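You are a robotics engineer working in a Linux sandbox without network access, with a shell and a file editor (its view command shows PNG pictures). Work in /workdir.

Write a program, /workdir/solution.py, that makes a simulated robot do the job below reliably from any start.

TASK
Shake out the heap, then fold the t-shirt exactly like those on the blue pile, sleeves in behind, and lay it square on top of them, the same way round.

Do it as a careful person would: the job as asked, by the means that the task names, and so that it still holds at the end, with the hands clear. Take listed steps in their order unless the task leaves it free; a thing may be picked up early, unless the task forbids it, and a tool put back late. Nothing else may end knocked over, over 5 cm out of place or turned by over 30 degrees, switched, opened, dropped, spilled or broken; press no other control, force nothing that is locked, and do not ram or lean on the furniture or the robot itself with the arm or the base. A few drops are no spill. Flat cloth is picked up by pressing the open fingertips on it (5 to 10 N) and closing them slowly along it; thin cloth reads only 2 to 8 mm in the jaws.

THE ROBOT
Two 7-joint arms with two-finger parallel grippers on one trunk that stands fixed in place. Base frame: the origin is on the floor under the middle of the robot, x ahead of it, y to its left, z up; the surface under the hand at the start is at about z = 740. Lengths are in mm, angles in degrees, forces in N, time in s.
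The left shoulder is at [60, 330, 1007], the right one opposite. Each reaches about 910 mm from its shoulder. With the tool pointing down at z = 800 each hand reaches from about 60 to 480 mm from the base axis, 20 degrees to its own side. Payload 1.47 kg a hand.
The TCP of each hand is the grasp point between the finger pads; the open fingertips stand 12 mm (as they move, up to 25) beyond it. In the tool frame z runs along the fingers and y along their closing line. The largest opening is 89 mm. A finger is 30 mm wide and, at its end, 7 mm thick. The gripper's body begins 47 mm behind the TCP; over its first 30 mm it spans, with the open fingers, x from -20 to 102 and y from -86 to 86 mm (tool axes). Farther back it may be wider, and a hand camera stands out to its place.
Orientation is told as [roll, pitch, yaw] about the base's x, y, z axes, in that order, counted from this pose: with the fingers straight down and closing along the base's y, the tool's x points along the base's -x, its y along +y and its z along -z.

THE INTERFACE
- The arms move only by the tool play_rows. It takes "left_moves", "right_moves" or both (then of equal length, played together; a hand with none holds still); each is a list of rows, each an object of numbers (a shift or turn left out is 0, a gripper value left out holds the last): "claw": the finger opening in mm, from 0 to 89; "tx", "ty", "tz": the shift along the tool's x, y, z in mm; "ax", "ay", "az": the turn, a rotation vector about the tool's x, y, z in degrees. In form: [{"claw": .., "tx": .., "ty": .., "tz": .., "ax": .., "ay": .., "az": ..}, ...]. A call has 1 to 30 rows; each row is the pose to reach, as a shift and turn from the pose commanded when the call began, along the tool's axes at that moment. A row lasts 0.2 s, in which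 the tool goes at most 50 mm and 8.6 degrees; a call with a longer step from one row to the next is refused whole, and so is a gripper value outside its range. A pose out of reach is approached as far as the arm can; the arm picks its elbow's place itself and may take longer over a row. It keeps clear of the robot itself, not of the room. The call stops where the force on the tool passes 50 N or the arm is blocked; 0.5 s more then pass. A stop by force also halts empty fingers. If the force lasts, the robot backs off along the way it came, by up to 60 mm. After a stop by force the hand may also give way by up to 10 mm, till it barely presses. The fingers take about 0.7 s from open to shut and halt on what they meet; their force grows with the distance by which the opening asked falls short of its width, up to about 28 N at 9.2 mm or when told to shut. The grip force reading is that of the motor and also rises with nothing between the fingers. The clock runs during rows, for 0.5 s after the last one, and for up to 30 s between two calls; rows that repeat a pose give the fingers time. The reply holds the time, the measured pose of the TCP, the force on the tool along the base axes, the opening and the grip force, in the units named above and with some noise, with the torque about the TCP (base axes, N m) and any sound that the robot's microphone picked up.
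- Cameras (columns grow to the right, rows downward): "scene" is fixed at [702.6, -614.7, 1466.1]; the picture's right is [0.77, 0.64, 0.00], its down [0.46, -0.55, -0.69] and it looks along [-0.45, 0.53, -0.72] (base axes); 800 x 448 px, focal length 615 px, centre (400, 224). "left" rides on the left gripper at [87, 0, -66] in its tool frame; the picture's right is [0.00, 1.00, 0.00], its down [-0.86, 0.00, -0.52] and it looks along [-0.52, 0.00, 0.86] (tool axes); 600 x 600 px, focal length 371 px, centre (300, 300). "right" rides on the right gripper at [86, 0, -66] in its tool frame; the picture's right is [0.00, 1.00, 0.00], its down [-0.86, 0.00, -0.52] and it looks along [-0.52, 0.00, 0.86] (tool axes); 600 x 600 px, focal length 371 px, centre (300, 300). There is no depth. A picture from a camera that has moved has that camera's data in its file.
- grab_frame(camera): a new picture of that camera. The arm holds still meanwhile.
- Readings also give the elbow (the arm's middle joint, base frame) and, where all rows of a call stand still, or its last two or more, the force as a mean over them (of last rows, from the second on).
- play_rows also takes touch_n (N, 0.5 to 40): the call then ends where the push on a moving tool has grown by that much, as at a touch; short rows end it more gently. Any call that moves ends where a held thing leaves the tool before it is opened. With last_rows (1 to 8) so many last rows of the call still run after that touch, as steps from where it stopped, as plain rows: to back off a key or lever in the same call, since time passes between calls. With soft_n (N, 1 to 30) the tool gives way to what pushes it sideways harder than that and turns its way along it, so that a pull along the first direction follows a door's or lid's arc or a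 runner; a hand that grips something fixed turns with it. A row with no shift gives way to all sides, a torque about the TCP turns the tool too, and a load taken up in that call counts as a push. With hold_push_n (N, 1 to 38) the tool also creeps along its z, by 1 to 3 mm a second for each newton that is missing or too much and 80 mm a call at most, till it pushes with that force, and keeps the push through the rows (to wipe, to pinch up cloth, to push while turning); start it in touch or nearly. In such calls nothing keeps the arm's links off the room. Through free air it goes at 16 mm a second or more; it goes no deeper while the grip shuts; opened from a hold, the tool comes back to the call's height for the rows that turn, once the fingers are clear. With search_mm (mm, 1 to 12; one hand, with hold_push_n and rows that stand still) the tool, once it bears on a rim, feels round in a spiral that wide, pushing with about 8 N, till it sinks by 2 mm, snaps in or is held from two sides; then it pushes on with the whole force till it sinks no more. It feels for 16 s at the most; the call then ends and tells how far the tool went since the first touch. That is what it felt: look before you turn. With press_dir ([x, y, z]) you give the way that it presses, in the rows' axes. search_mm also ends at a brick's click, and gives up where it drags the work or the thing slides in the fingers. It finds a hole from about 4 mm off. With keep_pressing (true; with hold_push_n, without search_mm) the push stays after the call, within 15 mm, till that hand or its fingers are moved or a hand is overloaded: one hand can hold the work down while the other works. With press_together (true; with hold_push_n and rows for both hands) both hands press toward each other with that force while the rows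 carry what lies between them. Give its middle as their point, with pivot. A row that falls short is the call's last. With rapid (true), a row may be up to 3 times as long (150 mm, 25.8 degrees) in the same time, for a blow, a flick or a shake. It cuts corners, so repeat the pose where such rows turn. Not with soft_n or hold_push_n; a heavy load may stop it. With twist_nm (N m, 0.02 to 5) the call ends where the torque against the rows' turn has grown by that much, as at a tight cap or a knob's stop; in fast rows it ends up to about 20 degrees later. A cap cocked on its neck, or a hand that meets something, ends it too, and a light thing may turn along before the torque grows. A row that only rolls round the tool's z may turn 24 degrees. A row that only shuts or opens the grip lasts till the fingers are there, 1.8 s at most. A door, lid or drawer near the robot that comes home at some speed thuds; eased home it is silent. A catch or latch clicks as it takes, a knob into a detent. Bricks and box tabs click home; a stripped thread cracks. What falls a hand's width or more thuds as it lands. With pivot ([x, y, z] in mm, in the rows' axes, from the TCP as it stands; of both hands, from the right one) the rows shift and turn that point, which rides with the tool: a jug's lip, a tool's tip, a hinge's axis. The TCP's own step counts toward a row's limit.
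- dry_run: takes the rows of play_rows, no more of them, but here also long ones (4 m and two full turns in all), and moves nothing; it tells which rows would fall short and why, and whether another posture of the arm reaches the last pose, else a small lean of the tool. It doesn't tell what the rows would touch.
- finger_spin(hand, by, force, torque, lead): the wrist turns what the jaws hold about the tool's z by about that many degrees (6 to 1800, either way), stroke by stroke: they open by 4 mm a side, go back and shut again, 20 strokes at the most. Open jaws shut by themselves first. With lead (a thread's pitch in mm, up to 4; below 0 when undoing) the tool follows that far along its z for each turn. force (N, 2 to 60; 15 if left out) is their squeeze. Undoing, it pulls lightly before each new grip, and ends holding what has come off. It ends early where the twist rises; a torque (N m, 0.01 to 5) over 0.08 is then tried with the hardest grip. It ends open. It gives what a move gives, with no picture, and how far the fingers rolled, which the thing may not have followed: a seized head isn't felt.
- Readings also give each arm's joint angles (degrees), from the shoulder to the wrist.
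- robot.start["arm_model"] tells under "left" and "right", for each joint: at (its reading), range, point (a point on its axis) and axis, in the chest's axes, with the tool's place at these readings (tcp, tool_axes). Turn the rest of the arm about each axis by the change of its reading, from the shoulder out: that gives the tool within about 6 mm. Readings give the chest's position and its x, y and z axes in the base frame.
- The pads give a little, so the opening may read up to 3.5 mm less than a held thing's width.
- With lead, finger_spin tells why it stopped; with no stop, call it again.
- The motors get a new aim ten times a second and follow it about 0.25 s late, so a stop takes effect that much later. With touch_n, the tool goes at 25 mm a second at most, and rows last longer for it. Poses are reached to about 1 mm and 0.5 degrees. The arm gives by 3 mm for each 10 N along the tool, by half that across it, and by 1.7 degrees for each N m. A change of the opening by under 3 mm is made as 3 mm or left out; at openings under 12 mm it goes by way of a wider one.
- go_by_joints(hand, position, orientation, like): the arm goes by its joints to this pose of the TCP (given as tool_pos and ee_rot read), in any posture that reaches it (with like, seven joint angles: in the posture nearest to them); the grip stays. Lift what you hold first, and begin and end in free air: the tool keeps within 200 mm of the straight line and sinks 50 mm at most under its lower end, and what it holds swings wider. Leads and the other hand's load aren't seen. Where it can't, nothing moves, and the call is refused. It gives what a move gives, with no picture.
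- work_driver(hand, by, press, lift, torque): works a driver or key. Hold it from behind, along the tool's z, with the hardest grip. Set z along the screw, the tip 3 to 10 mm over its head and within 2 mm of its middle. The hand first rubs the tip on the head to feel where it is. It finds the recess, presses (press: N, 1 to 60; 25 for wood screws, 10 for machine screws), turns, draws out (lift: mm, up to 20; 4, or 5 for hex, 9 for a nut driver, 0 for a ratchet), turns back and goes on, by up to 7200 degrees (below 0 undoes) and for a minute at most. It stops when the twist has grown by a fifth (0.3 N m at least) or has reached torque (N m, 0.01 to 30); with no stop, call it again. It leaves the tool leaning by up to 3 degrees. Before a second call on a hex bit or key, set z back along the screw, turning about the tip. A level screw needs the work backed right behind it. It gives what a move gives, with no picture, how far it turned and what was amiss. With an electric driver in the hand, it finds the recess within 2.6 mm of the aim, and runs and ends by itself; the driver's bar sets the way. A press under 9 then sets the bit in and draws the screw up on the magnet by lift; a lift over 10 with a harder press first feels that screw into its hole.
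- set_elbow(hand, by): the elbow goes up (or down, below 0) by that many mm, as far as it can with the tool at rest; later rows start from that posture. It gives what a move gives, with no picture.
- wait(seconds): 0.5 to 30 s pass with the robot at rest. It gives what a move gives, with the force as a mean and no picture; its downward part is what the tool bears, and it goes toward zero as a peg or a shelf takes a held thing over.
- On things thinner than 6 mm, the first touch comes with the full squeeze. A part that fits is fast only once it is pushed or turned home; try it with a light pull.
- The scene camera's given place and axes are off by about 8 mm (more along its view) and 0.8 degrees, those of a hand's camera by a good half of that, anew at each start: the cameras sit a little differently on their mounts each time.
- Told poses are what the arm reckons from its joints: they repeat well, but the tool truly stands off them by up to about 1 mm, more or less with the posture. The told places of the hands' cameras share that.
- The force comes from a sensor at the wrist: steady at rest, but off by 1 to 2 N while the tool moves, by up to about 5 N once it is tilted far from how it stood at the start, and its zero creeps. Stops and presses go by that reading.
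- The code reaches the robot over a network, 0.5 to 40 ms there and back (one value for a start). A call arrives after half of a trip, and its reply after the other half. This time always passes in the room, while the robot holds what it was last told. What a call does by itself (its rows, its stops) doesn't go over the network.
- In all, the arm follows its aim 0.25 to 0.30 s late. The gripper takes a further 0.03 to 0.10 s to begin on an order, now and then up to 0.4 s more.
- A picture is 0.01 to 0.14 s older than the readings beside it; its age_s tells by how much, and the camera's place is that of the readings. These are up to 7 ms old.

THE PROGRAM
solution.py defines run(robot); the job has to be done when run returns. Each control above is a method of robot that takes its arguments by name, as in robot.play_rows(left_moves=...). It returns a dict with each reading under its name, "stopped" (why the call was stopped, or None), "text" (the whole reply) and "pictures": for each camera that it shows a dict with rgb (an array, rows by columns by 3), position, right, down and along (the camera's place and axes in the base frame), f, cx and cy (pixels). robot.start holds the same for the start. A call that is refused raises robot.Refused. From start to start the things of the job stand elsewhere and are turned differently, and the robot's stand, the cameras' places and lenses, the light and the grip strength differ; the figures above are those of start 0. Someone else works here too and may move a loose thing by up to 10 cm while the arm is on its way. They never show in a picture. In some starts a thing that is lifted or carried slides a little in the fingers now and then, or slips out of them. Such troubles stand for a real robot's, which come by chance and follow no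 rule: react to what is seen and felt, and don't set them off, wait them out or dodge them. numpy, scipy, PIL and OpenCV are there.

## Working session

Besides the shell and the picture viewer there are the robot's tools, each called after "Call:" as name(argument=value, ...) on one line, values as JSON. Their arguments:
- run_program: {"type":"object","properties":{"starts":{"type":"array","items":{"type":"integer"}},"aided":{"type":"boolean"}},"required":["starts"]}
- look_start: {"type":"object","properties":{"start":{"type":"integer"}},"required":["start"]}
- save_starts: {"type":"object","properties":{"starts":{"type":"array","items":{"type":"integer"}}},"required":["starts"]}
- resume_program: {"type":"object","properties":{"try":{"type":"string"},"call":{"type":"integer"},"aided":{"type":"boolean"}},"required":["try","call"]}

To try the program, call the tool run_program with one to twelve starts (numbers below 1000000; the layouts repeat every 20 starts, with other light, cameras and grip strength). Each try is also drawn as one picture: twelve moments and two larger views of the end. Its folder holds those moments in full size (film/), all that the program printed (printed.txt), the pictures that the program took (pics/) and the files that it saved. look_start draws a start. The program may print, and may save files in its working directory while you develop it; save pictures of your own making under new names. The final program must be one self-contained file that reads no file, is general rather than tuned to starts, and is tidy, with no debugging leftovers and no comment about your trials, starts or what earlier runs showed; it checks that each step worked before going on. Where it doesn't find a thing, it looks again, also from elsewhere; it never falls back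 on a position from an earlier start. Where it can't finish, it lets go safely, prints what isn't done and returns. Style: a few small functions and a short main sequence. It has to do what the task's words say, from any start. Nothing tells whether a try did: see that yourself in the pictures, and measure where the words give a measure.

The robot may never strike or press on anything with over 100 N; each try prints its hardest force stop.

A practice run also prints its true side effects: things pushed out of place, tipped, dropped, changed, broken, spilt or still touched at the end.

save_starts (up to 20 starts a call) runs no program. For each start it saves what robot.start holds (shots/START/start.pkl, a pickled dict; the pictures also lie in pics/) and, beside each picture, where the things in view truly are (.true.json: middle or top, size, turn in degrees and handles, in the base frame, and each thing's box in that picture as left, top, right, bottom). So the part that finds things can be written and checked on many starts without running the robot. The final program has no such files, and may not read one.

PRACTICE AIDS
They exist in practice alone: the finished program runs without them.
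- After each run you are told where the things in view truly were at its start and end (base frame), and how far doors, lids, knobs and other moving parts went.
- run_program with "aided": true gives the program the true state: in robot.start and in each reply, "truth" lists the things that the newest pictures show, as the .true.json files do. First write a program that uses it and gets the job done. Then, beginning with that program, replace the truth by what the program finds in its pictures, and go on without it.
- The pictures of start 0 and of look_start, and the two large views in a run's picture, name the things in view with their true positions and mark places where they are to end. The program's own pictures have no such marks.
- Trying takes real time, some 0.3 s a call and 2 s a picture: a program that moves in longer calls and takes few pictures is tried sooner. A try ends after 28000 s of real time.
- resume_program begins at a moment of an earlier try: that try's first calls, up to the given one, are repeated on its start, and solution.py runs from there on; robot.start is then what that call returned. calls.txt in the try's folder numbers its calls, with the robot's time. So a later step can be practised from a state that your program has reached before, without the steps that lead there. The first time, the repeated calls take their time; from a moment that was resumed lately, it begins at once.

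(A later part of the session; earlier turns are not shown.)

```bash
cd /workdir; cat /tmp/x.py /tmp/s.py /tmp/h.py /tmp/v.py; cat dev/build.py; ls dev
```

```text
def snap(arms):
    got = arms.robot.grab_frame(camera="scene"); _S["n"] += 1
    cv2.imwrite(f"snap_{_S['n']:03d}.png", got["pictures"]["scene"]["rgb"][..., ::-1])
    t = next(t for t in got["truth"] if "own_corners" in t); C = np.array(t["own_corners"])
    a, b = arms.tip("left"), arms.tip("right"); f = Frame((a + b)[:2] / 2, heading(b - a) + 90)
    log("SNAP half", distances(a, b) / 2, np.c_[f.uv(C[:, :2]), C[:, 2] - TABLE - a[2]].round())

def fold_under(arms, scene, frame, U, side, line, pull):
    along = U[abs(U[:, 0] - side * line) < 8, 1]
    ends = {"left": along.max() - V["inset"], "right": along.min() + 15}
    places = {hand: frame.xy([side * line, v]) for hand, v in ends.items()}
    R = {hand: pinch_aim(hand, places[hand], frame.collar) for hand in HANDS}
    arms.travel("right", *tips(places["right"], 220, R["right"]))
    arms.travel("left", *tips((300, -100), 220, R["left"]))
    arms.pinch({hand: (places[hand], R[hand]) for hand in HANDS}, V["open"])
    def at(u, h):
        return {hand: tips(frame.xy([side * u, ends[hand]]), h, R[hand]) for hand in HANDS}
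    H, end = V["H"], line + pull - V["loss"]
    top = end - V["slope"] * (H - V["h"])
    arms.move_both([at(line + 0.15 * (top - line), 0.35 * H)], step=20)
    d = np.r_[unit(frame.collar), 0] * 25
    arms.shift({"left": -d, "right": d}, touch_n=V["taut"])
    ends = {hand: frame.uv(arms.tip(hand)[:2])[1] for hand in HANDS}
    arms.move_both([at(line + 0.35 * (top - line), 0.6 * H), at(top, H)], step=20)
    snap(arms)
    arms.move_both([at(end, V["h"])], step=20)
    arms.check_hold(HANDS)
    arms.grip(HANDS, 22)
    arms.move_both([at(end + 10, V["h"] + 10), at(end + 15, 90)], step=20)

def see(scene, y, h=6):
    mask, marks = scene.shirt(scene.left - y, h)
    return mask, marks

def stack(arms, scene, size):
    mask, marks = scene.shirt(130, 8)
    frame, found = box_of(mask, 0)
    U = frame.uv(PLACES[mask])
    log("box", frame.origin, frame.collar, found, frame.uv(marks).mean(0), [(round(extent(U, -1, v, v + 20)), round(extent(U, 1, v, v + 20))) for v in range(-180, 200, 40)])
    if V.get("stop"): return
    v = size[1] - found[1] / 2 + V["dv"]
    places = {hand: (side * (extent(U, side, v - 20, v + 20) - V["side"]), v) for hand, side in zip(HANDS, (-1, 1))}
    pile, top, hang, stop = scene.pile, scene.top, size[1] - 15, size[1] / 2 - V["stop_at"]
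    roll = np.clip((pile.origin[1] - 30) / 7, -5, 15)
    tools = side_by_side(frame.collar, 0, roll)
    arms.pinch({hand: (frame.xy(places[hand]), tools[hand]) for hand in HANDS}, V["wide"])
    def toe(hand, R): return Rot.from_euler("z", V["toe"] * (1 if hand == "left" else -1), degrees=True).as_matrix() @ R
    def lifting(v, h):
        return {hand: tips(frame.xy([places[hand][0], v]), h, tools[hand]) for hand in HANDS}
    def laying(v, h, lean=0):
        return {hand: tips(pile.xy([places[hand][0], v]), top + h, R) for hand, R in side_by_side(pile.collar, lean, roll).items()}
    first = stop - 14 - hang
    arms.move_both([lifting(v - 5, 50)], step=20)
    places = {hand: (u + np.sign(u) * V["spread"], v) for hand, (u, v) in places.items()}
    arms.move_both([lifting(v - 15, 100), lifting(v - 40, top + hang + 40)], step=20)
    arms.move_both([laying(first, hang + 40)], step=25)
    if V["toe"]:
        snap(arms)
        base = laying(first, hang + 40)
        for k in (1, -1):
            V["toe"] *= k
            arms.move_both([{hand: tips((p + to_tips(R))[:2], top + hang + 40, toe(hand, R)) for hand, (p, R) in base.items()}], slack=40); snap(arms)
        arms.move_both([base])
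    snap(arms)
    arms.check_hold(HANDS)
    arms.move_both([laying(first, hang + 5), laying(stop - 30, V["hs"] + 5, V["lean"]), laying(stop, V["hs"], V["lean"])], step=20)
    snap(arms)
    arms.grip(HANDS, 20)
    arms.move_both([laying(stop + V["back"], V["hs"] + 4, V["lean"])])
    arms.let_go(HANDS, 20)
    arms.move_both([laying(0, 170)], slack=100)

import os
RUN = int(os.path.basename(os.getcwd())[:3])
V = dict(open=32, H=160, h=18, loss=14, inset=12, slope=1, taut=2, dv=0, side=16, wide=44, spread=4, stop_at=20, hs=24, lean=8, back=20, toe=0)
def _run(robot):
    arms = Arms(robot); scene = Scene(arms); size = scene.size
    if STAGE < 1:
        half = (arms.tip("left") - arms.tip("right"))[1] / 2 + 6
        arms.move_both([spanned(scene.edge + dx, scene.left - 238, h, half) for dx, h in ((400, 470), (520, 440), (520, 395), (100, 25), (75, 12))])
        arms.grip(HANDS, 16)
        arms.shift({hand: [-35, 0, 5] for hand in HANDS})
        arms.let_go(HANDS, 16)
    if STAGE < 2:
        mask, marks = see(scene, scene.left - 238)
        frame, misfit = fit_outline(mask, Frame(PLACES[mask].mean(0) + [LENGTH / 2, 0], 0))
        U = frame.uv(PLACES[mask]); log("print", frame.uv(marks).mean(0))
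        pull = scene.left - 25 - frame.xy([-size[0] / 2, LENGTH / 2])[1]
        fold_under(arms, scene, frame, U, -1, size[0] / 2 - 6, pull)
    if STAGE < 3:
        mask, marks = see(scene, scene.left - 160)
        P = PLACES[mask]; start = Frame([P[:, 0].max(), marks.mean(0)[1]], 0); U = start.uv(P)
        edge = np.array([(-extent(U, -1, v - 8, v + 8), v) for v in range(70, 390, 20)])
        slope, offset = np.polyfit(edge[:, 1], edge[:, 0], 1)
        frame = Frame(start.xy([offset + size[0] / 2, 0]), start.collar + np.degrees(np.arctan(slope)))
        frame = Frame(frame.xy([0, frame.uv(P)[:, 1].min()]), frame.collar); U = frame.uv(P)
        log("second", frame.origin, frame.collar, frame.uv(marks).mean(0), [(round(extent(U, -1, v, v + 20)), round(extent(U, 1, v, v + 20))) for v in range(30, 420, 40)])
        fold_under(arms, scene, frame, U, 1, size[0] / 2 - 6, 0)
    stack(arms, scene, size)
    if not V.get('stop'): check_stack(arms, scene)
STAGE=3
V.update({42: dict(side=22, wide=54, spread=8, back=12, toe=25), 43: dict(side=32, wide=54, spread=7, back=12), 44: dict(side=22, wide=72, spread=8, back=12)}[RUN]); log(V)

def _init(self, arms):
    self.arms, self.error, self.top = arms, np.array([-0.36, -0.69, -0.66, 4.14, 0.57, -5.25]), 779.78 - TABLE
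    self.pile, self.size = Frame([373.64, 11.85], -7.28), np.array([176.82, 218.23]) + 10
    self.pile_mask = (abs(self.pile.uv(PLACES)) < self.size / 2).all(2)
    self.edge, self.left, self.right = [182.0, -104.0, -830.0]
    self.colour = np.array([0.3030927835051546, 0.36764705882352944, 0.32786885245901637])
Scene.__init__ = _init
import os
_k = int(os.getcwd().split("start")[-1])
STEPS = 11
V = [dict(h=18, back=24, claws=[0, 14, 22, 30, 38, 44]), dict(h=28, back=12, claws=[0, 14, 18, 22, 22, 22]), dict(h=28, back=30, claws=[0, 16, 24, 32, 32, 32])][_k % 3]
log("VAR", V)
import sys, glob, re
src = "".join(open(f).read() for f in sorted(glob.glob("/workdir/dev/src/[a-y]_*.py")))
if sys.argv[1:] == ["final"]:
    src = "".join(l for l in src.splitlines(True) if "#dbg" not in l)
    src = re.sub(r"except (\w+) as trouble:\n(?=(?:(?!trouble).*\n){4})", r"except \1:\n", src)
else:
    src += open("/workdir/dev/src/z_dbg.py").read()
    for f in sys.argv[1:]: src += open(f).read()
compile(src, "solution.py", "exec")
open("/workdir/solution.py", "w").write(src)
print(len(src.splitlines()), "lines")
base.py
build.py
chain.py
core.py
crop.py
kin.py
layouts.py
lib2.py
looks.py
mont.py
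off.py
plans.py
res.py
show.py
src
src_026
src_031
src_032
stages.py
summ.py
u1.py
vstack.py
x1.py
x2.py
x3.py
x4.py
```

```bash
cd /workdir; ls runs 2>/dev/null | tail -30; ls; cat dev/summ.py dev/stages.py dev/show.py dev/crop.py dev/looks.py dev/res.py
```

```text
031_start26
031_start27
031_start28
031_start29
031_start30
031_start31
032_start32
032_start33
032_start34
032_start35
032_start36
032_start37
032_start38
032_start39
032_start40
032_start42
032_start46
032_start47
033_start37
034_start0
035_start37
036_start37
037_start37
038_start37
039_start37
040_start37
041_start37
042_start37
043_start37
044_start37
dev
pics
runs
shots
solution.py
start0
import sys,glob,re
for d in sorted(glob.glob(f'/workdir/runs/{sys.argv[1]}_start*'),key=lambda d:int(d.split('start')[1])):
    L=open(d+'/log.txt').read().splitlines()
    seq=[]
    for l in L:
        if l.startswith('STATE'): w=l.split(); seq.append({'None':'-','string':'s','stretch':'S','restretch':'R','hem':'H','mishap':'!'}.get(w[1],w[1])+('' if w[2]=='False' else '^'))
        if l.startswith('SPAN'): seq.append('(%d)'%float(l.split()[1]))
        if l.startswith('fold '): seq.append(' F')
        if l.startswith('RESTART'): seq.append(' || ')
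    print(d.split('/')[-1],''.join(seq))
    for l in L:
        if re.match(r'VAR|UNTW|MISHAP|RESTART|MISSED|CHECK|RESULT|Traceback|\w*Error|SHORT|box',l): print('    ',l.replace('.0,',',').replace('.0]',']')[:230])
"""usage: stages.py run starts... -> rows: before left fold, after left fold, before right fold, strip, package, end"""
import sys,re,subprocess,glob
from PIL import Image, ImageDraw
run=sys.argv[1]; rows=sys.argv[2].split(','); S=sys.argv[3:]
sc=min(1900/len(S)/460,0.9); W=int(460*sc); HH={'p':330,'e':380}
M=Image.new('RGB',(W*len(S),sum(int(HH.get(r,500)*sc) for r in rows)))
for c,s in enumerate(S):
    d=f'runs/{run}_start{s}'; L=open(d+'/log.txt').read().splitlines(); last=None; F={}; yc=-300; pile=None
    for l in L:
        m=re.match(r'#(\d+) look',l)
        if m: last=int(m[1])
        n=[float(x) for x in re.findall(r"-?\d+\.?\d*",l)]
        if l.startswith('open'): F={}
        if l.startswith('side 1'): F.setdefault('o',(last,n[1],n[2])); F['l']=(last,n[1],n[2])
        if l.startswith('side -1'): F.setdefault('a',(last,n[1],n[2]-40)); F['r']=(last,n[1],n[2]-40)
        if l.startswith('box'):
            if n[4]>330: F.setdefault('s',(last,n[0]-n[4]/2,n[1]))
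            else: F['p']=(last,n[0]-n[4]/2-30,n[1])
        if l.startswith('pile?'): pile=n
        if l.startswith('CHECK'): F['e']=(last,pile[0]-160,pile[1])
    y=0
    for r in rows:
        h=HH.get(r,500)
        if r in F:
            k,x0,yc=F[r]; x0-=30
            i=Image.open(f'{d}/raw_{k:03d}.png').crop((int((yc-230+950)/2),int((x0-150)/2),int((yc+230+950)/2),int((x0+h-150)/2))).resize((W,int(h*sc)),Image.LANCZOS)
            ImageDraw.Draw(i).text((3,3),f'{s}/{k}',fill=(255,255,0)); M.paste(i,(c*W,y))
        y+=int(h*sc)
M.save('/tmp/m.png')
"""usage: show.py run_start [scale] -> /tmp/m.png with the plan views (top) and scene snaps (below) of that try"""
import sys,glob
from PIL import Image, ImageDraw
tiles=[]
for d in sys.argv[1:]:
    for f in sorted(glob.glob(f'/workdir/runs/{d}/raw_*.png')+glob.glob(f'/workdir/runs/{d}/snap_*.png'),key=lambda f:f[-7:]):
        i=Image.open(f).convert('RGB')
        i=i.crop((170,0,590,300)).resize((630,450),Image.LANCZOS) if 'raw_' in f else i.crop((130,0,757,448)).resize((630,450))
        ImageDraw.Draw(i).text((3,438),d+' '+f[-7:-4],fill=(255,255,0)); tiles.append(i)
n=3; M=Image.new('RGB',(630*n,450*((len(tiles)+n-1)//n)))
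for k,i in enumerate(tiles): M.paste(i,(k%n*630,k//n*450))
M.save('/tmp/m.png')
import sys
from PIL import Image, ImageDraw
n=int(sys.argv[1]); sc=float(sys.argv[2]); x0,x1,y0,y1=map(float,sys.argv[3].split(',')); fs=sys.argv[4:]
box=tuple(int(v) for v in ((y0+950)/2,(x0-150)/2,(y1+950)/2,(x1-150)/2))
w,h=int((box[2]-box[0])*sc),int((box[3]-box[1])*sc)
M=Image.new('RGB',(w*n,h*((len(fs)+n-1)//n)))
for k,f in enumerate(fs):
    i=Image.open(f).convert('RGB').crop(box).resize((w,h),Image.LANCZOS)
    ImageDraw.Draw(i).text((3,h-12),f.replace('runs/','').replace('.png','').replace('start','s').replace('plan_',''),fill=(255,255,0))
    M.paste(i,((k%n)*w,(k//n)*h))
M.save('/tmp/m.png')
"""usage: looks.py run_start first count [cols scale] -> montage of the looks of the shake-out"""
import sys,re,subprocess
d='runs/'+sys.argv[1]; L=open(d+'/log.txt').read().splitlines()
k=next(i for i,l in enumerate(L) if l.startswith('room'))
fs=[f"{d}/plan_{int(l.split()[0][1:]):03d}.png" for l in L[k:] if re.match(r'#\d+ look',l)]
a,n=int(sys.argv[2]),int(sys.argv[3])
print(' '.join(fs[a:a+n]))
"""usage: res.py run  -> writes /tmp/h.py, a harness that rebuilds the Scene from that run's log"""
import sys, re, cv2, numpy as np
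run = sys.argv[1]
L = open(f"/workdir/runs/{run}/log.txt").read().splitlines()
def nums(l): return [float(x) for x in re.findall(r"-?\d+\.?\d*", l)]
cal = nums(next(l for l in L if l.startswith("calibration")))[1:]
k = next(i for i, l in enumerate(L) if l.startswith("room"))
pile = nums([l for l in L[:k] if l.startswith("pile?")][-1]); room = nums(L[k])
n = int([l for l in L[:k] if " look" in l][-2].split()[0][1:])
im = cv2.imread(f"/workdir/runs/{run}/raw_{n:03d}.png")[60:280, :, ::-1].reshape(-1, 3).astype(float) + 1
im = im[im.sum(1) > 45]; colour = np.median(im / im.sum(1, keepdims=True), 0).tolist()
open("/tmp/h.py", "w").write(f'''
def _init(self, arms):
    self.arms, self.error, self.top = arms, np.array({cal[:6]}), {cal[8]} - TABLE
    self.pile, self.size = Frame({pile[:2]}, {pile[2]}), np.array({pile[3:5]}) + 10
    self.pile_mask = (abs(self.pile.uv(PLACES)) < self.size / 2).all(2)
    self.edge, self.left, self.right = {room}
    self.colour = np.array({colour})
Scene.__init__ = _init
''')
```

```bash
cd /workdir; for r in 029 030 031 032; do python3 dev/summ.py $r | grep start; done; python3 dev/show.py 044_start37 043_start37
```

```text
029_start3 
     VAR /workdir/runs/029_start3 {'inside': 5, 'open': 30, 'short': 18, 'drag': 30, 'h': 24, 'lean': 0, 'rel': 44, 'back': -10}
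030_start3  F F
031_start20 -ss(361)H!!!!!!!!!!!!!!!!!!!! || 
031_start21 -s(517)S(451)R(295)H^s(458)S^(439)R^s^(438)S(277)H^s(457)S^(451)R(289) F F || 
031_start22 -ss(453)S(327)Hs(473)S(292)H(296)Hs(475)S(282)H!!!!!!!!!!!! || 
031_start23 -s(448)S^(420)R(280) F F
031_start24 -s(501)S(466)R(298)H^s^(488)S^(421)R(303)H(297)Hs(472)S(280)R(318)Hs(470)S(280)H(295)Hs(477)S(266)H!!! || 
031_start25 -s(495)S(466)R(272)H^s^(493)S^(436)R(285) F F
031_start26 -ss(483)S(330)Hs(481)S(439)R(304)H(292)Hs(480)S(293)H(305)Hs(519)S!s(500)S^(466)R(304)!s(430)S^!^ || 
031_start27 -s(483)S^(470)R(276) F || 
031_start28 -ss(450)S(290)H^s^(418)S(292) F F
031_start29 -s(505)S^(494)R(288) F || 
031_start30 -s(472)S(292)H^s^s(440)S(334)H(357)H^(460)Rs^(477)S^(399)R(286) F F || 
031_start31 -s(500)S(454)R(297)H^s^(424)S(284) F F || 
032_start32 -ss(472)S(468)H!!s(496)S(293) F F
032_start33 -ss(467)S(322)H^s^(408)S^s^(479)S(444)Rs(480) || 
032_start34 -ss(450)S(342)R^s(441)S^(326)R(271)H(280)H(281) F F || 
032_start35 -s^(496)S(406)Rs(487)S(295) F F || 
032_start36 -s^(433)S^(502)Rsss^s^(420)S^s^(435)S(290) || 
032_start37 -s(471)S^(469)R(289) F F || 
032_start38 -ss(431)S(353)Hs(483)S(285) F F || 
032_start39 -s(456)S^(446)R^!^s(466)S(302)H^s(456)S^(304) F F
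032_start40 -ss(427)S(333)R^s^(475)S^(322)R(308)H(301)H(311)H || 
032_start42 -ss(473)S(308)Hs(483)S(288) F F
032_start46 -ss(448)S(347)Hs(478)S(288) F F
032_start47 -s(462)S^(475)R^s^(432)S^s^(463)S^s^(489)S(443)R(305) || 
```

View /tmp/m.png

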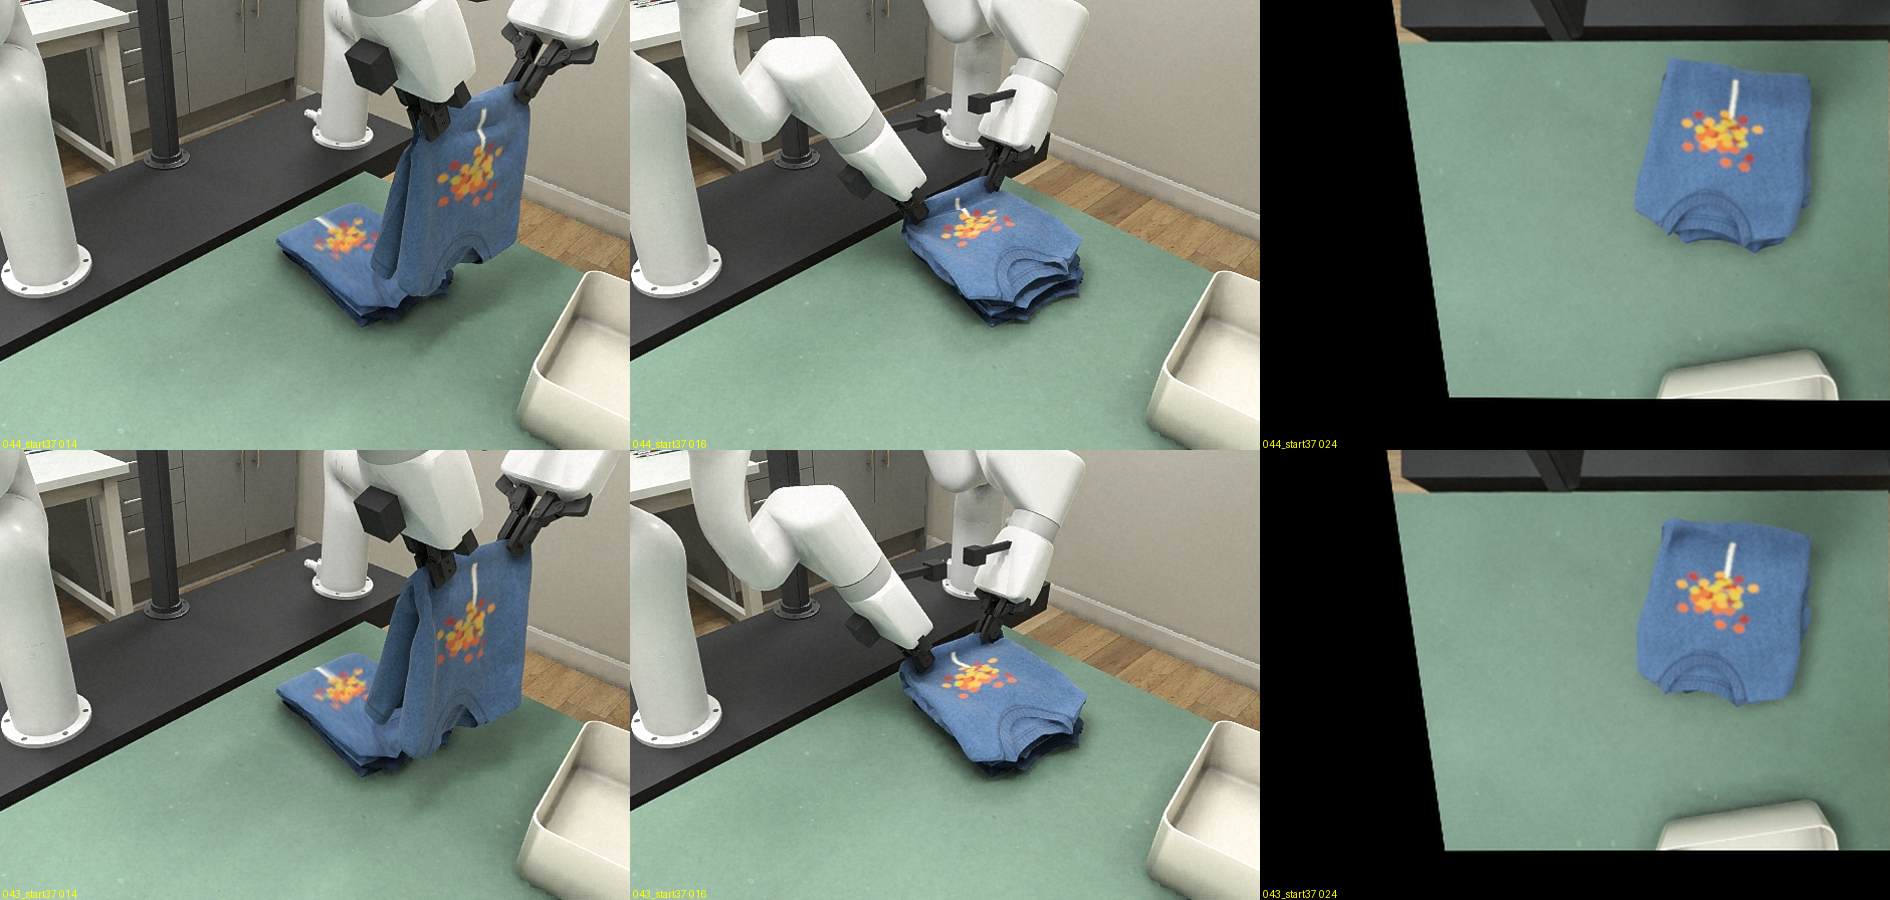

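```bash
cd /workdir; python3 dev/show.py 035_start37 036_start37; grep -v "^#" runs/035_start37/log.txt | cut -c1-250; grep -v "^#" runs/036_start37/log.txt | cut -c1-250; head -12 runs/035_start37/log.txt | cut -c1-220
```

```text
fit [643.42, -336.2] -0.1 [6.61, 8.32, 9.54, 9.59, 10.86]
print [6.25, 140.07]
second [640.2, -234.69] -0.2 [2.06, 138.46] [[99, 145], [96, 210], [94, 246], [92, 218], [92, 154], [90, 150], [92, 148], [94, 146], [97, 143], [93, 141]]
box [432.0, -226.0] 0.0 [184.0, 432.0]
CHECK 21.6 [-115.01, -119.29] [113.31, 115.74] 569 [3.8, 23.08] [186.82, 228.23]
RESULT {'corners': [[71.0, 90.0], [101.0, -94.0], [-112.0, -95.0], [-90.0, 99.0]], 'neck': [-5.0, -116.0], 'own': [[-103.0, -75.0], [54.0, -44.0], [14.0, -60.0], [-41.0, -43.0]], 'top': 833.0, 'est': [[-0.0, -2.0], 0]}
{'open': 32, 'H': 150, 'h': 18, 'loss': 4, 'inset': 12, 'slope': 1, 'taut': 2, 'stop': 1}
second [642.09, -234.64] -0.09 [2.95, 137.62] [[97, 147], [97, 212], [92, 248], [92, 220], [92, 154], [90, 152], [92, 148], [94, 146], [96, 144], [94, 140]]
UNTWIST left [-77.7, 64.5, 138.6, 123.2, -46.9, 102.5, 49.2]
UNTWISTED left [-33.1, -44.4, 32.6, 126.2, 25.8, 84.0, -22.3]
box [428.23, -240.65] 2.16 [193.11, 439.2] [7.88, -82.55] [[93, 96], [92, 95], [90, 93], [91, 94], [95, 92], [94, 94], [94, 97], [95, 96], [97, 96], [94, 97]]
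#1 [25s 182]   | l [256, -196, 12] F[0.5, -3.1, 0.4] w3.1 g28 j-10 | r [257, -488, 12] F[0.2, 2.8, 0.0] w3.1 g28 j63
#2 [28s 183]  claw16  | l [256, -195, 12] F[0.2, -0.4, 0.4] w16.0 g0 j-10 | r [258, -489, 12] F[-0.1, 0.3, -0.2] w16.4 g0 j63
#3 [33s 185]   | l [223, -195, 16] F[0.0, -0.3, 0.4] w16.0 g0 j-7 | r [223, -489, 17] F[0.1, 0.2, -0.3] w16.4 g0 j62
#4 [35s 186]  claw16  | l [221, -196, 17] F[0.1, -0.4, 0.1] w16.0 g0 j-6 | r [223, -489, 17] F[0.1, 0.3, -0.2] w16.4 g0 j62
#5 [37s 188]   | l [221, -195, 107] F[0.3, -0.4, 0.3] w16.0 g0 j-10 | r [223, -489, 107] F[-0.1, 0.2, -0.2] w16.4 g0 j61
#6 [39s 191]  claw89  | l [380, 225, 341] F[0.5, -0.7, 0.3] w88.8 g0 j6
#7 [41s 194]  claw89  | r [400, -340, 564] F[0.2, 0.3, -0.1] w88.8 g0 j4
#8 look [[[231.0, -190.0, 753.0], [220.0, -477.0, 757.0], [551.0, -566.0, 747.0], [557.0, -205.0, 752.0]], [635.0, -336.0, 742.0], 0.91, 771.0]
fit [643.42, -336.2] -0.1 [6.61, 8.32, 9.54, 9.59, 10.86]
print [6.25, 140.07]
#9 [43s 197] joints  | r [609, -249, 220] F[-0.1, 0.1, -0.1] w88.8 g0 j8
#10 [46s 199] joints  | l [300, -100, 220] F[0.3, -0.4, 0.5] w88.8 g0 j62
```

View /tmp/m.png

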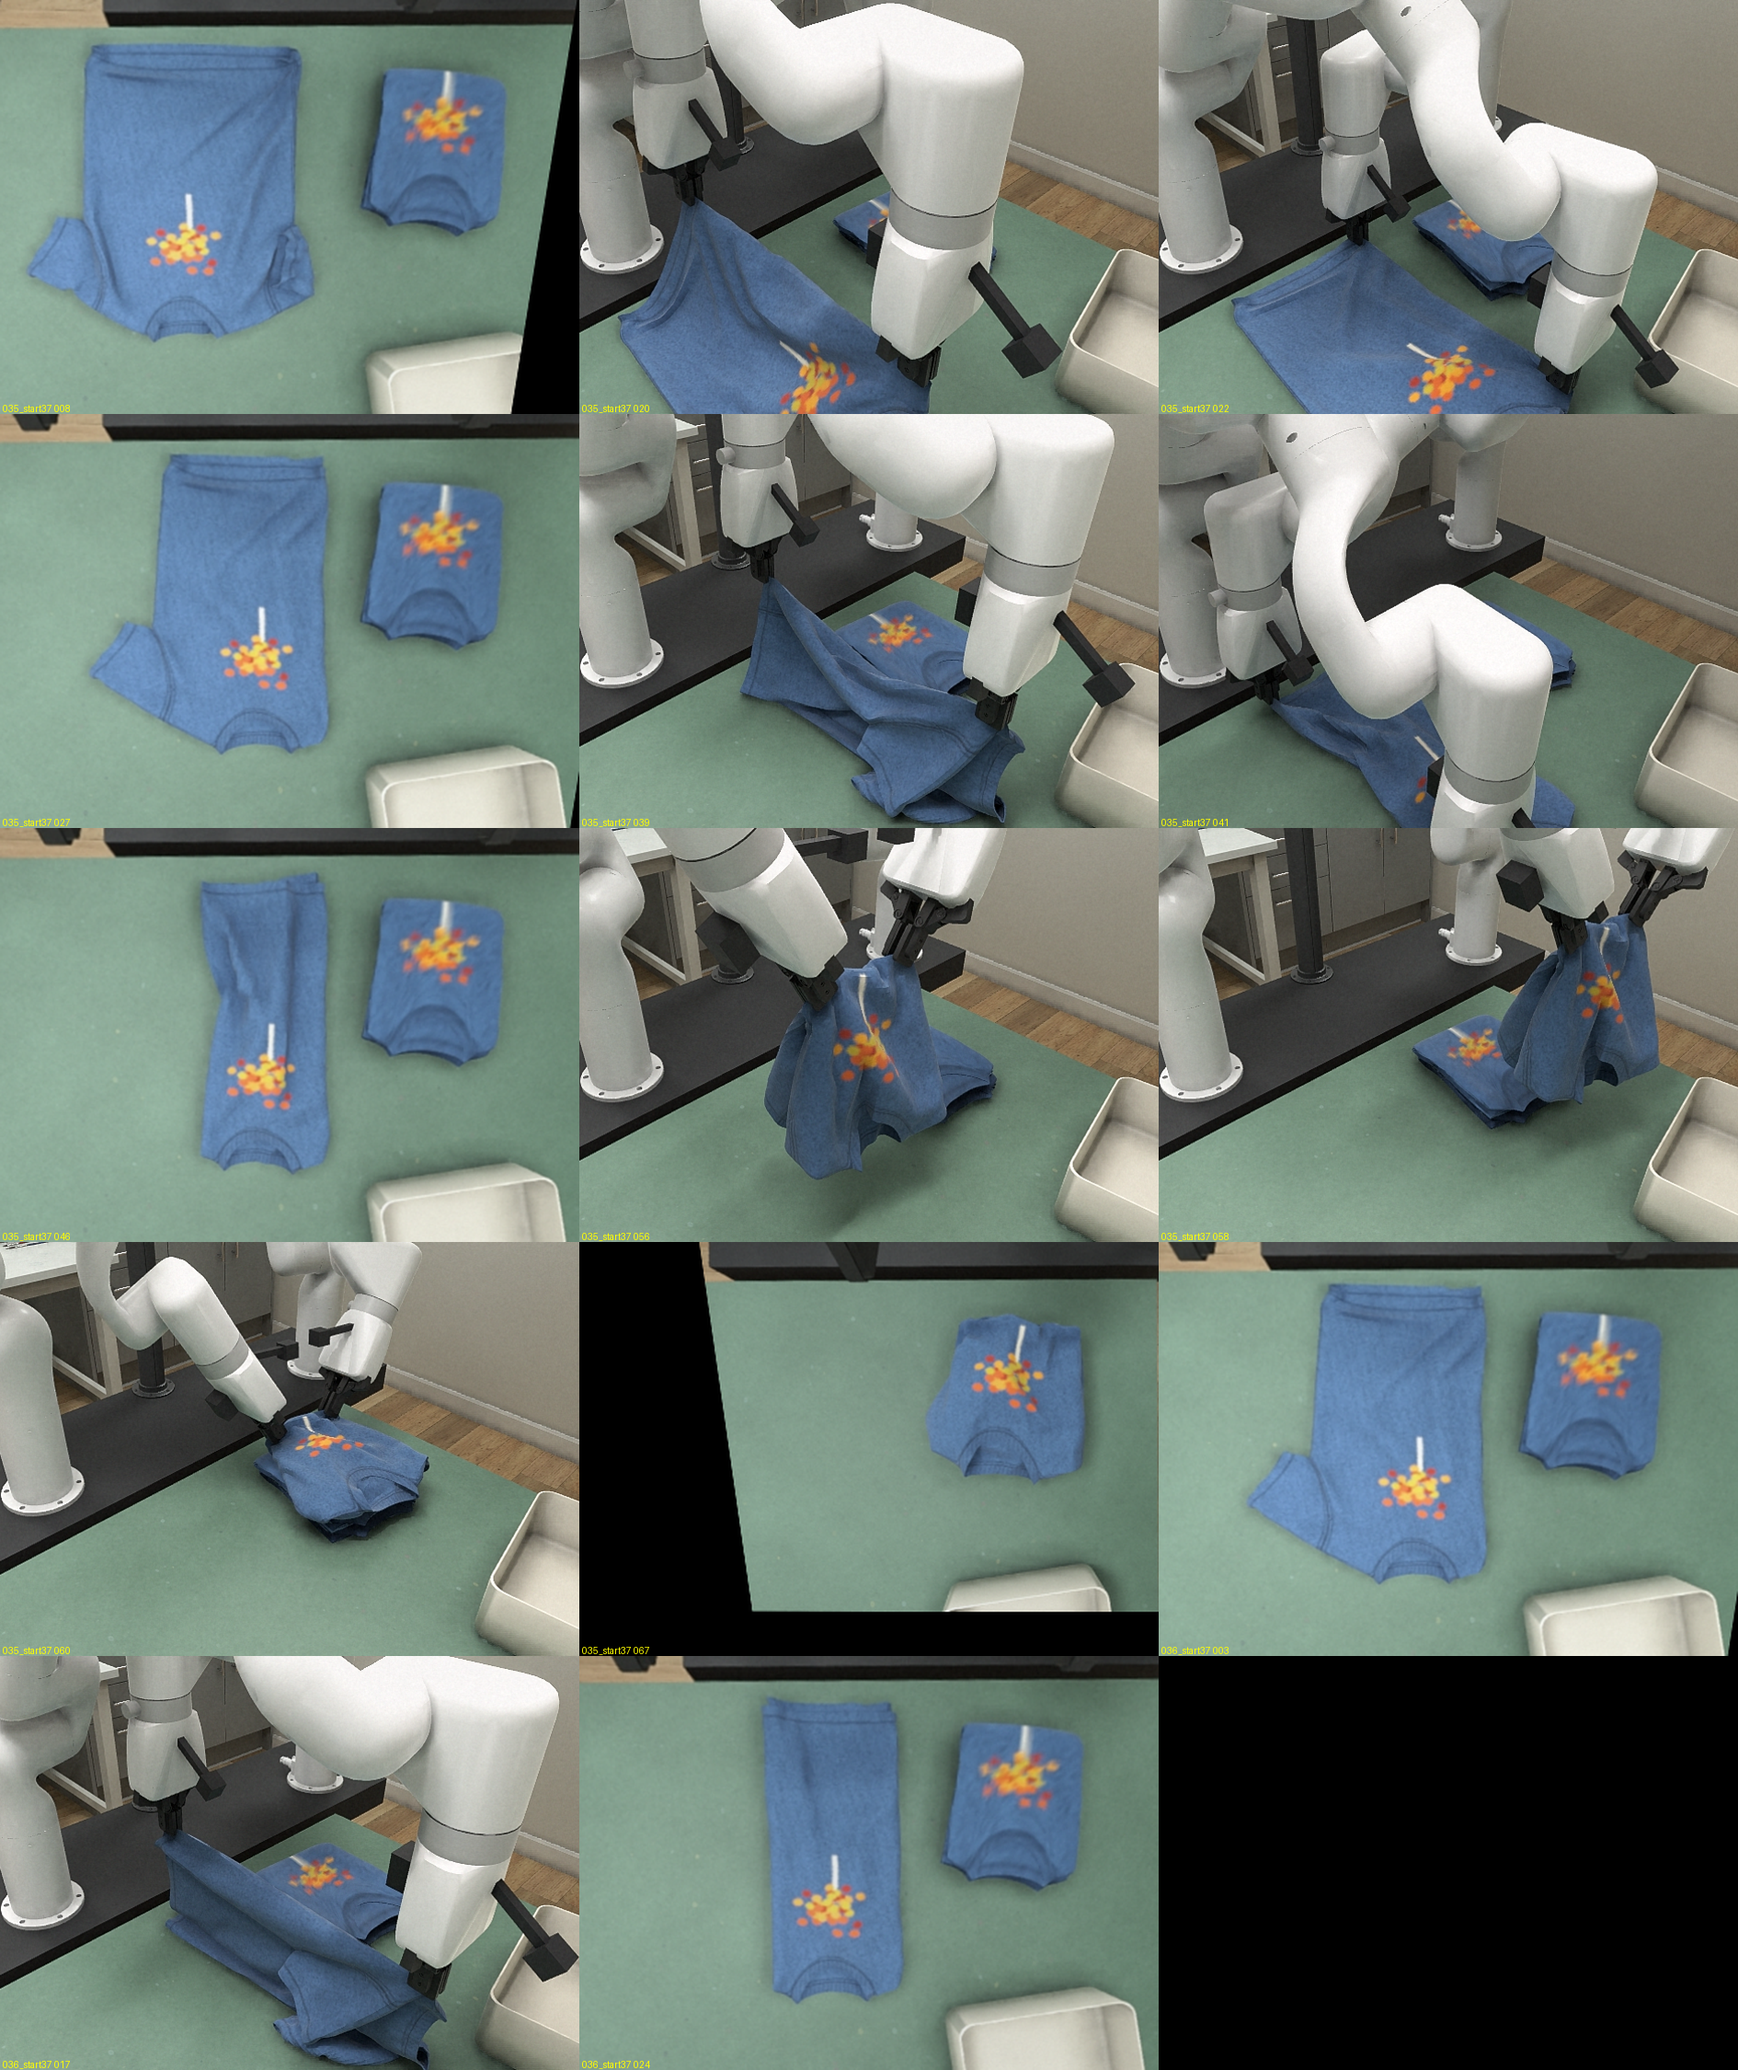

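```bash
cd /workdir; for s in 38 42 46 37 35; do grep -E "^(STATE|HEM|chord|SPAN|open)" runs/032_start$s/log.txt | cut -c1-110 | tr '\n' ';' | sed 's/STATE/\n  STATE/g'; echo; done; python3 dev/crop.py 8 0.54 150,850,-760,110 $(for s in 38 42 46 39; do python3 dev/looks.py 032_start$s 0 8; done)
```

```text
  STATE None False None;
  STATE string False None;
  STATE string False None;SPAN 431.62;open 114.01 [236.5, 186.04] [218.69, 234.34, 277.54];
  STATE stretch False [[519.0, -301.0], 172, 160];HEM side 1 -999.0 0;SPAN 353.15;open 57.18 [217.43, 194.43] [293.47, 324.89, 342.32];
  STATE hem False [[448.0, -91.0], -83, 145];HEM side 1 -999.0 0;
  STATE string False None;SPAN 483.28;open 51.69 [193.18, 241.03] [321.73, 326.76, 318.39];
  STATE stretch False [[579.0, -272.0], 177, 144];HEM side 1 -999.0 0;SPAN 285.48;open 4.4 [190.03, 204.28] [430.3, 432.61, 430.55];

  STATE None False None;
  STATE string False None;
  STATE string False None;SPAN 473.26;open 109.7 [263.07, 225.27] [255.68, 326.61, 245.91];
  STATE stretch False [[429.0, -418.0], 143, 156];HEM side 1 -999.0 0;SPAN 308.84;open 20.72 [206.19, 108.1] [355.73, 393.2, 395.02];
  STATE hem False [[479.0, -143.0], 259, 174];HEM side 1 -999.0 0;
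  STATE string False None;SPAN 483.14;open 115.43 [237.35, 206.63] [220.67, 241.42, 286.78];
  STATE stretch False None;chord 256.16 [8.27, 9.46, 10.1, 11.86, 13.05, 14.81, 17.66, 16.62];SPAN 288.99;open 9.41 [230.48, 192.05] [417.97, 419.43, 426.85];

  STATE None False None;
  STATE string False None;
  STATE string False None;SPAN 448.9;open 118.72 [262.27, 195.93] [227.6, 262.53, 265.47];
  STATE stretch False [[446.0, -364.0], 173, 167];HEM side 1 -999.0 0;SPAN 347.01;open 40.88 [217.32, 200.51] [330.51, 330.13, 351.0];
  STATE hem False [[394.0, -159.0], -84, 147];HEM side 1 -999.0 0;
  STATE string False None;SPAN 478.72;open 61.44 [236.06, 223.7] [353.88, 358.61, 360.28];
  STATE stretch False [[536.0, -365.0], 170, 147];HEM side 1 -999.0 0;SPAN 288.05;open 5.34 [193.47, 190.83] [414.81, 420.96, 420.71];

  STATE None False None;
  STATE string False None;SPAN 471.72;
  STATE stretch True None;chord 295.76 [-8.92, -16.92, -24.92, -32.19, -42.92, -0.99, 7.86, 19.45];SPAN 469.55;open 48.42 [234.61, 234.35] [362.75, 359.47, 352.07];
  STATE restretch False [[551.0, -377.0], 187, 150];HEM side 1 -999.0 0;SPAN 289.41;open 6.44 [189.16, 184.91] [429.66, 424.76, 423.73];

  STATE None False None;
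  STATE string True None;SPAN 496.48;open 95.33 [219.98, 270.09] [312.31, 312.45, 240.68];
  STATE stretch False None;chord 303.23 [-2.36, -3.33, -4.09, -6.37, 36.27, 52.43, 55.11, 23.11];SPAN 406.13;
  STATE restretch False [[590.0, -369.0], 185, 149];HEM side -1 -194.32 100;
  STATE string False None;SPAN 487.85;open 34.5 [220.8, 229.4] [339.47, 348.93, 354.03];
  STATE stretch False [[577.0, -328.0], 176, 152];HEM side 1 -999.0 0;SPAN 295.82;open 3.74 [194.82, 187.18] [421.8, 421.9, 422.0];
```

View /tmp/m.png

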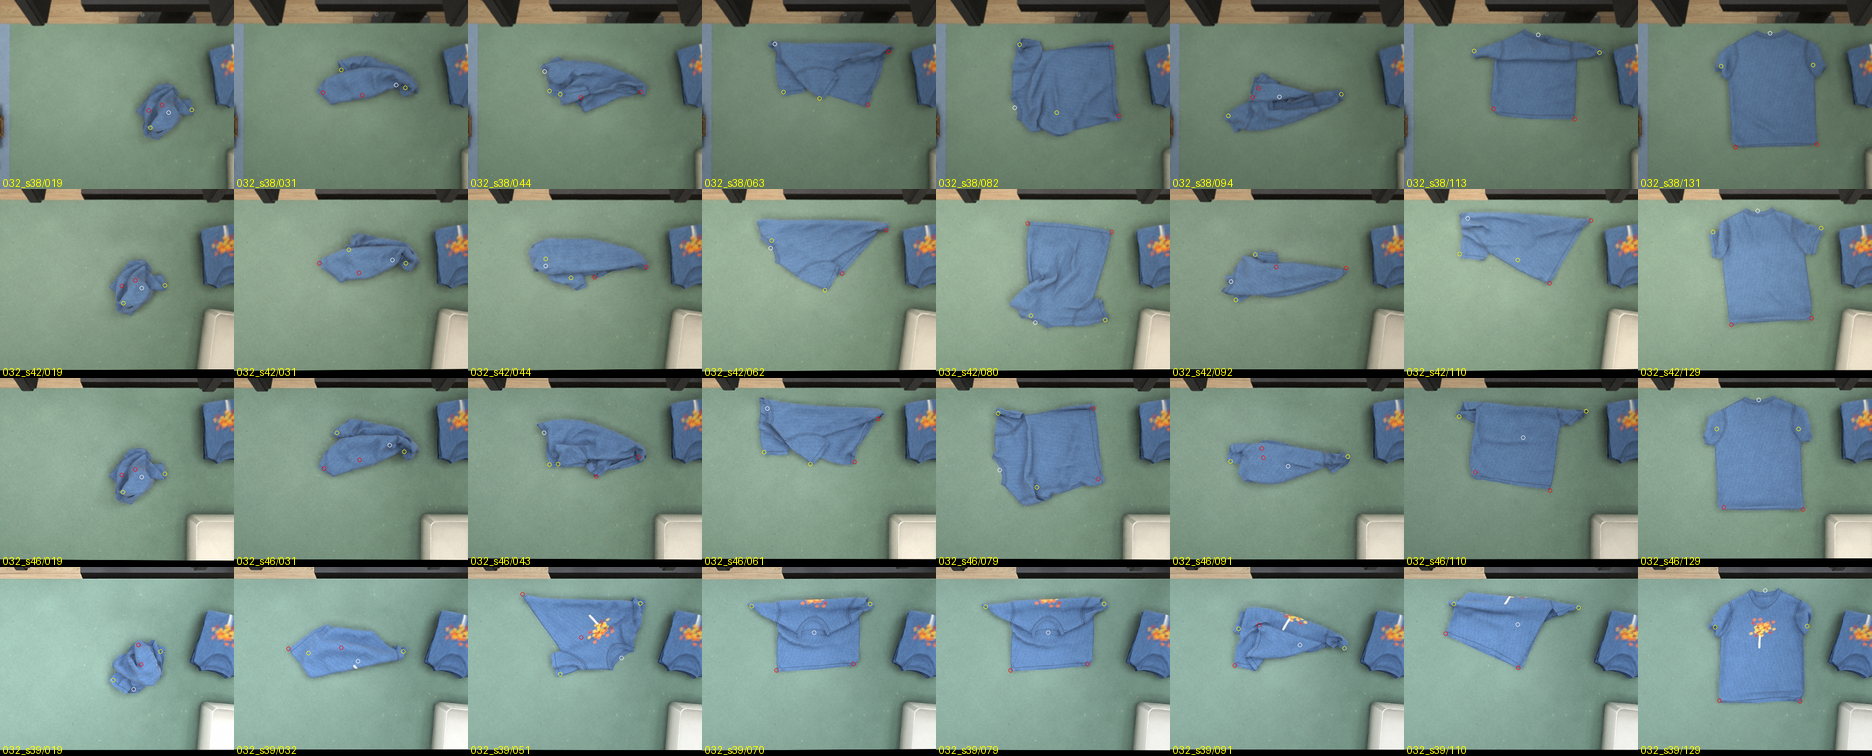

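```bash
cd /workdir; grep -l "MISHAP.*force" runs/03[12]_start*/log.txt; for f in $(grep -l "MISHAP.*force" runs/03[12]_start*/log.txt); do echo $f; grep -B5 -A2 -m2 "MISHAP.*force" $f | cut -c1-260; done; grep -h "hardest" runs/032_start*/*.txt | head; sed -n 1,30p runs/036_start37/log.txt | cut -c1-200
```

```text
runs/031_start26/log.txt
runs/032_start32/log.txt
runs/032_start39/log.txt
runs/031_start26/log.txt
STATE mishap True [[490.0, -336.0], 175, 151]
#381 [3310s 905]  claw50  | r [293, -546, 83] F[0.3, -0.3, -0.4] w50.0 g0 j76
#382 [3311s 906]   | r [294, -547, 45] F[0.3, -0.3, -0.7] w50.0 g0 j73
#383 [3316s 909] touch_n stopped in row 2 (right hand): touch; the commanded pose now l | r [294, -546, -3] F[1.1, -0.1, 0.5] w52.4 g2 j64
#384 [3319s 910] hold_push_n press_dir claw0 stopped in row 1 (right hand): the force on the tool passed its limit at 50 N (the readings are from after the | r [295, -548, 0] F[1.0, -0.3, 0.7] w4.4 g23 j65
MISHAP stopped in row 1 (right hand): the force on the tool passed its limit at 50 N (the readings are from after the stop); the commanded pose is now the measured one
#385 [3322s 911]  claw36  | l [380, 270, 340] F[-0.1, 0.2, -1.1] w35.5 g0 j22 | r [296, -548, -1] F[0.4, -0.1, -0.4] w35.5 g0 j64
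#386 [3326s 913]   | l [380, 270, 340] F[-0.2, 0.3, -1.1] w35.5 g0 j22 | r [296, -547, 90] F[0.5, -0.2, -0.8] w35.5 g0 j74
runs/032_start32/log.txt
HEM side -1 -198.96 81
#80 [680s 173]  claw50  | r [261, -544, 84] F[0.3, -0.3, 0.8] w49.6 g0 j68
#81 [680s 174]   | r [264, -544, 45] F[0.3, -0.1, 0.5] w49.6 g0 j68
#82 [687s 177] touch_n stopped in row 2 (right hand): touch; the commanded pose now l | r [265, -545, -2] F[-0.5, 0.1, 1.9] w49.6 g0 j67
#83 [693s 178] hold_push_n press_dir claw0 stopped in row 1 (right hand): the force on the tool passed its limit at 50 N (the readings are from after the | r [265, -544, 0] F[0.2, -0.4, 0.4] w5.8 g9 j66
MISHAP stopped in row 1 (right hand): the force on the tool passed its limit at 50 N (the readings are from after the stop); the commanded pose is now the measured one
#84 [699s 179]  claw36  | l [380, 274, 340] F[0.2, 0.0, -0.7] w35.5 g0 j14 | r [265, -544, 0] F[0.3, -0.2, 0.3] w35.5 g0 j66
#85 [701s 180]   | l [380, 274, 340] F[-0.1, 0.1, -0.3] w35.5 g0 j14 | r [265, -544, 90] F[0.5, -0.2, -0.2] w35.5 g0 j69
--
STATE mishap False None
#89 [708s 189]  claw50  | r [261, -545, 85] F[0.3, 0.1, 0.4] w49.9 g0 j68
#90 [709s 190]   | r [265, -545, 45] F[-0.1, -0.2, 0.0] w49.9 g0 j67
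#91 [715s 192] touch_n stopped in row 2 (right hand): touch; the commanded pose now l | r [264, -545, -2] F[-0.4, -0.2, 1.6] w49.9 g1 j65
#92 [720s 193] hold_push_n press_dir claw0 stopped in row 1 (right hand): the force on the tool passed its limit at 50 N (the readings are from after the | r [265, -546, 0] F[1.0, -0.4, 0.4] w4.8 g18 j66
MISHAP stopped in row 1 (right hand): the force on the tool passed its limit at 50 N (the readings are from after the stop); the commanded pose is now the measured one
#93 [726s 195]  claw36  | l [380, 274, 340] F[0.3, -0.1, -0.5] w35.8 g0 j14 | r [265, -546, 0] F[0.6, -0.1, 0.0] w35.5 g0 j66
#94 [730s 196]   | l [380, 274, 340] F[0.1, 0.2, -0.4] w35.8 g0 j14 | r [264, -546, 90] F[0.7, -0.4, 0.1] w35.5 g0 j68
runs/032_start39/log.txt
HEM side -1 -218.8 341
#71 [726s 157]  claw50  | r [291, -573, 85] F[-0.2, -0.2, 0.1] w50.0 g0 j68
#72 [727s 158]   | r [292, -571, 45] F[0.0, -0.2, -0.6] w50.0 g0 j66
#73 [733s 160] touch_n stopped in row 2 (right hand): touch; the commanded pose now l | r [292, -571, -2] F[-0.5, -0.3, 1.4] w50.0 g0 j61
#74 [740s 161] hold_push_n press_dir claw0 stopped in row 1 (right hand): the force on the tool passed its limit at 50 N (the readings are from after the | r [291, -572, 0] F[-0.1, 0.5, 1.4] w3.5 g28 j62
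MISHAP stopped in row 1 (right hand): the force on the tool passed its limit at 50 N (the readings are from after the stop); the commanded pose is now the measured one
#75 [745s 163]  claw36  | l [380, 259, 340] F[0.0, 0.3, -0.3] w35.6 g0 j2 | r [292, -572, 0] F[-0.3, -0.1, -0.2] w35.6 g0 j62
#76 [748s 164]   | l [380, 259, 340] F[-0.1, 0.1, -0.3] w35.6 g0 j2 | r [291, -572, 90] F[-0.4, 0.1, 0.0] w35.6 g0 j67
{'open': 32, 'H': 150, 'h': 18, 'loss': 4, 'inset': 12, 'slope': 1, 'taut': 2, 'stop': 1}
#1 [197s 236]  claw89  | l [380, 226, 339] F[0.2, -0.7, 0.2] w88.8 g0 j10
#2 [197s 237]  claw89  | r [400, -264, 565] F[-0.2, 0.4, 0.1] w88.4 g0 j12
#3 look [[[226.0, -196.0, 742.0], [212.0, -361.0, 757.0], [533.0, -476.0, 747.0], [531.0, -207.0, 742.0]], [631.0, -239.0, 742.0], 0.73, 767.0]
second [642.09, -234.64] -0.09 [2.95, 137.62] [[97, 147], [97, 212], [92, 248], [92, 220], [92, 154], [90, 152], [92, 148], [94, 146], [96, 144], [94, 140]]
#4 [200s 239] joints  | r [611, -322, 220] F[0.3, 0.7, -0.1] w88.4 g0 j1
#5 [201s 241] joints  | l [300, -99, 220] F[0.3, -0.2, 0.3] w88.8 g0 j61
#6 [202s 243]  claw32  | r [612, -321, 81] F[0.3, 0.3, 0.6] w31.9 g0 j1
#7 [204s 245]  claw32  | l [224, -322, 81] F[0.5, -0.7, 0.3] w31.5 g0 j92
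#8 [205s 247]   | l [223, -322, 40] F[0.2, -0.7, 0.3] w31.5 g0 j93 | r [611, -322, 41] F[-0.1, 0.2, 0.0] w31.9 g0 j0
#9 [211s 249] touch_n stopped in row 2 (left hand): touch; the commanded pose now li | l [224, -321, 2] F[0.3, -1.1, 1.6] w31.5 g0 j94
#10 [237s 255] hold_push_n press_dir claw0  | l [224, -323, 2] F[0.1, -0.4, 6.4] w3.6 g4 j94
#11 [249s 257] touch_n stopped in row 2 (right hand): touch; the commanded pose now l | r [611, -322, 2] F[-0.2, 0.1, 1.4] w32.3 g0 j1
#12 [282s 263] hold_push_n press_dir claw0  | r [612, -322, 2] F[-1.3, 0.2, 8.1] w4.8 g4 j1
#13 [286s 264]  claw0  | l [224, -322, 2] F[0.8, -0.8, 1.7] w3.1 g4 j94 | r [612, -322, 2] F[-1.4, 0.2, 8.1] w4.8 g3 j1
#14 [300s 266]   | l [224, -301, 50] F[0.4, -0.6, -0.1] w2.1 g28 j94 | r [610, -302, 47] F[0.0, 0.4, -0.1] w3.1 g28 j3
#15 [319s 268] touch_n  | l [219, -301, 50] F[1.3, -0.5, -0.4] w2.1 g28 j94 | r [634, -302, 47] F[-1.2, 0.4, 0.1] w3.1 g28 j0
#16 [340s 271]   | l [219, -186, 150] F[1.5, -0.6, -0.2] w2.1 g28 j88 | r [635, -186, 151] F[-1.3, 0.2, -0.1] w3.1 g28 j13
#18 [365s 273]   | l [220, -318, 19] F[1.3, -0.8, 0.1] w2.1 g28 j93 | r [634, -318, 17] F[-1.3, 0.4, 0.0] w3.1 g28 j-2
#19 [371s 274]  claw22  | l [219, -317, 18] F[0.0, -0.5, 0.2] w22.1 g0 j94 | r [634, -318, 18] F[-0.3, 0.3, 0.1] w22.5 g0 j-2
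#20 [378s 276]   | l [221, -332, 91] F[0.5, -0.6, -0.3] w22.1 g0 j96 | r [634, -333, 89] F[-0.2, 0.2, 0.0] w22.5 g0 j-2
#21 [381s 280]  claw89  | l [381, 225, 338] F[0.2, -0.2, 0.3] w88.8 g0 j49
UNTWIST left [-77.7, 64.5, 138.6, 123.2, -46.9, 102.5, 49.2]
#22 [383s 283] joints  | l [380, 226, 340] F[0.4, -0.5, 0.2] w88.8 g0 j-22
UNTWISTED left [-33.1, -44.4, 32.6, 126.2, 25.8, 84.0, -22.3]
#23 [386s 286]  claw89  | r [400, -233, 565] F[-0.5, 0.3, 0.2] w88.8 g0 j16
#24 look [[[236.0, -210.0, 742.0], [218.0, -324.0, 742.0], [542.0, -242.0, 751.0], [532.0, -210.0, 742.0]], [640.0, -247.0, 742.0], 0.55, 771.0]
box [428.23, -240.65] 2.16 [193.11, 439.2] [7.88, -82.55] [[93, 96], [92, 95], [90, 93], [91, 94], [95, 92], [94, 94], [94, 97], [95, 96], [97, 96], [94, 97]]
```

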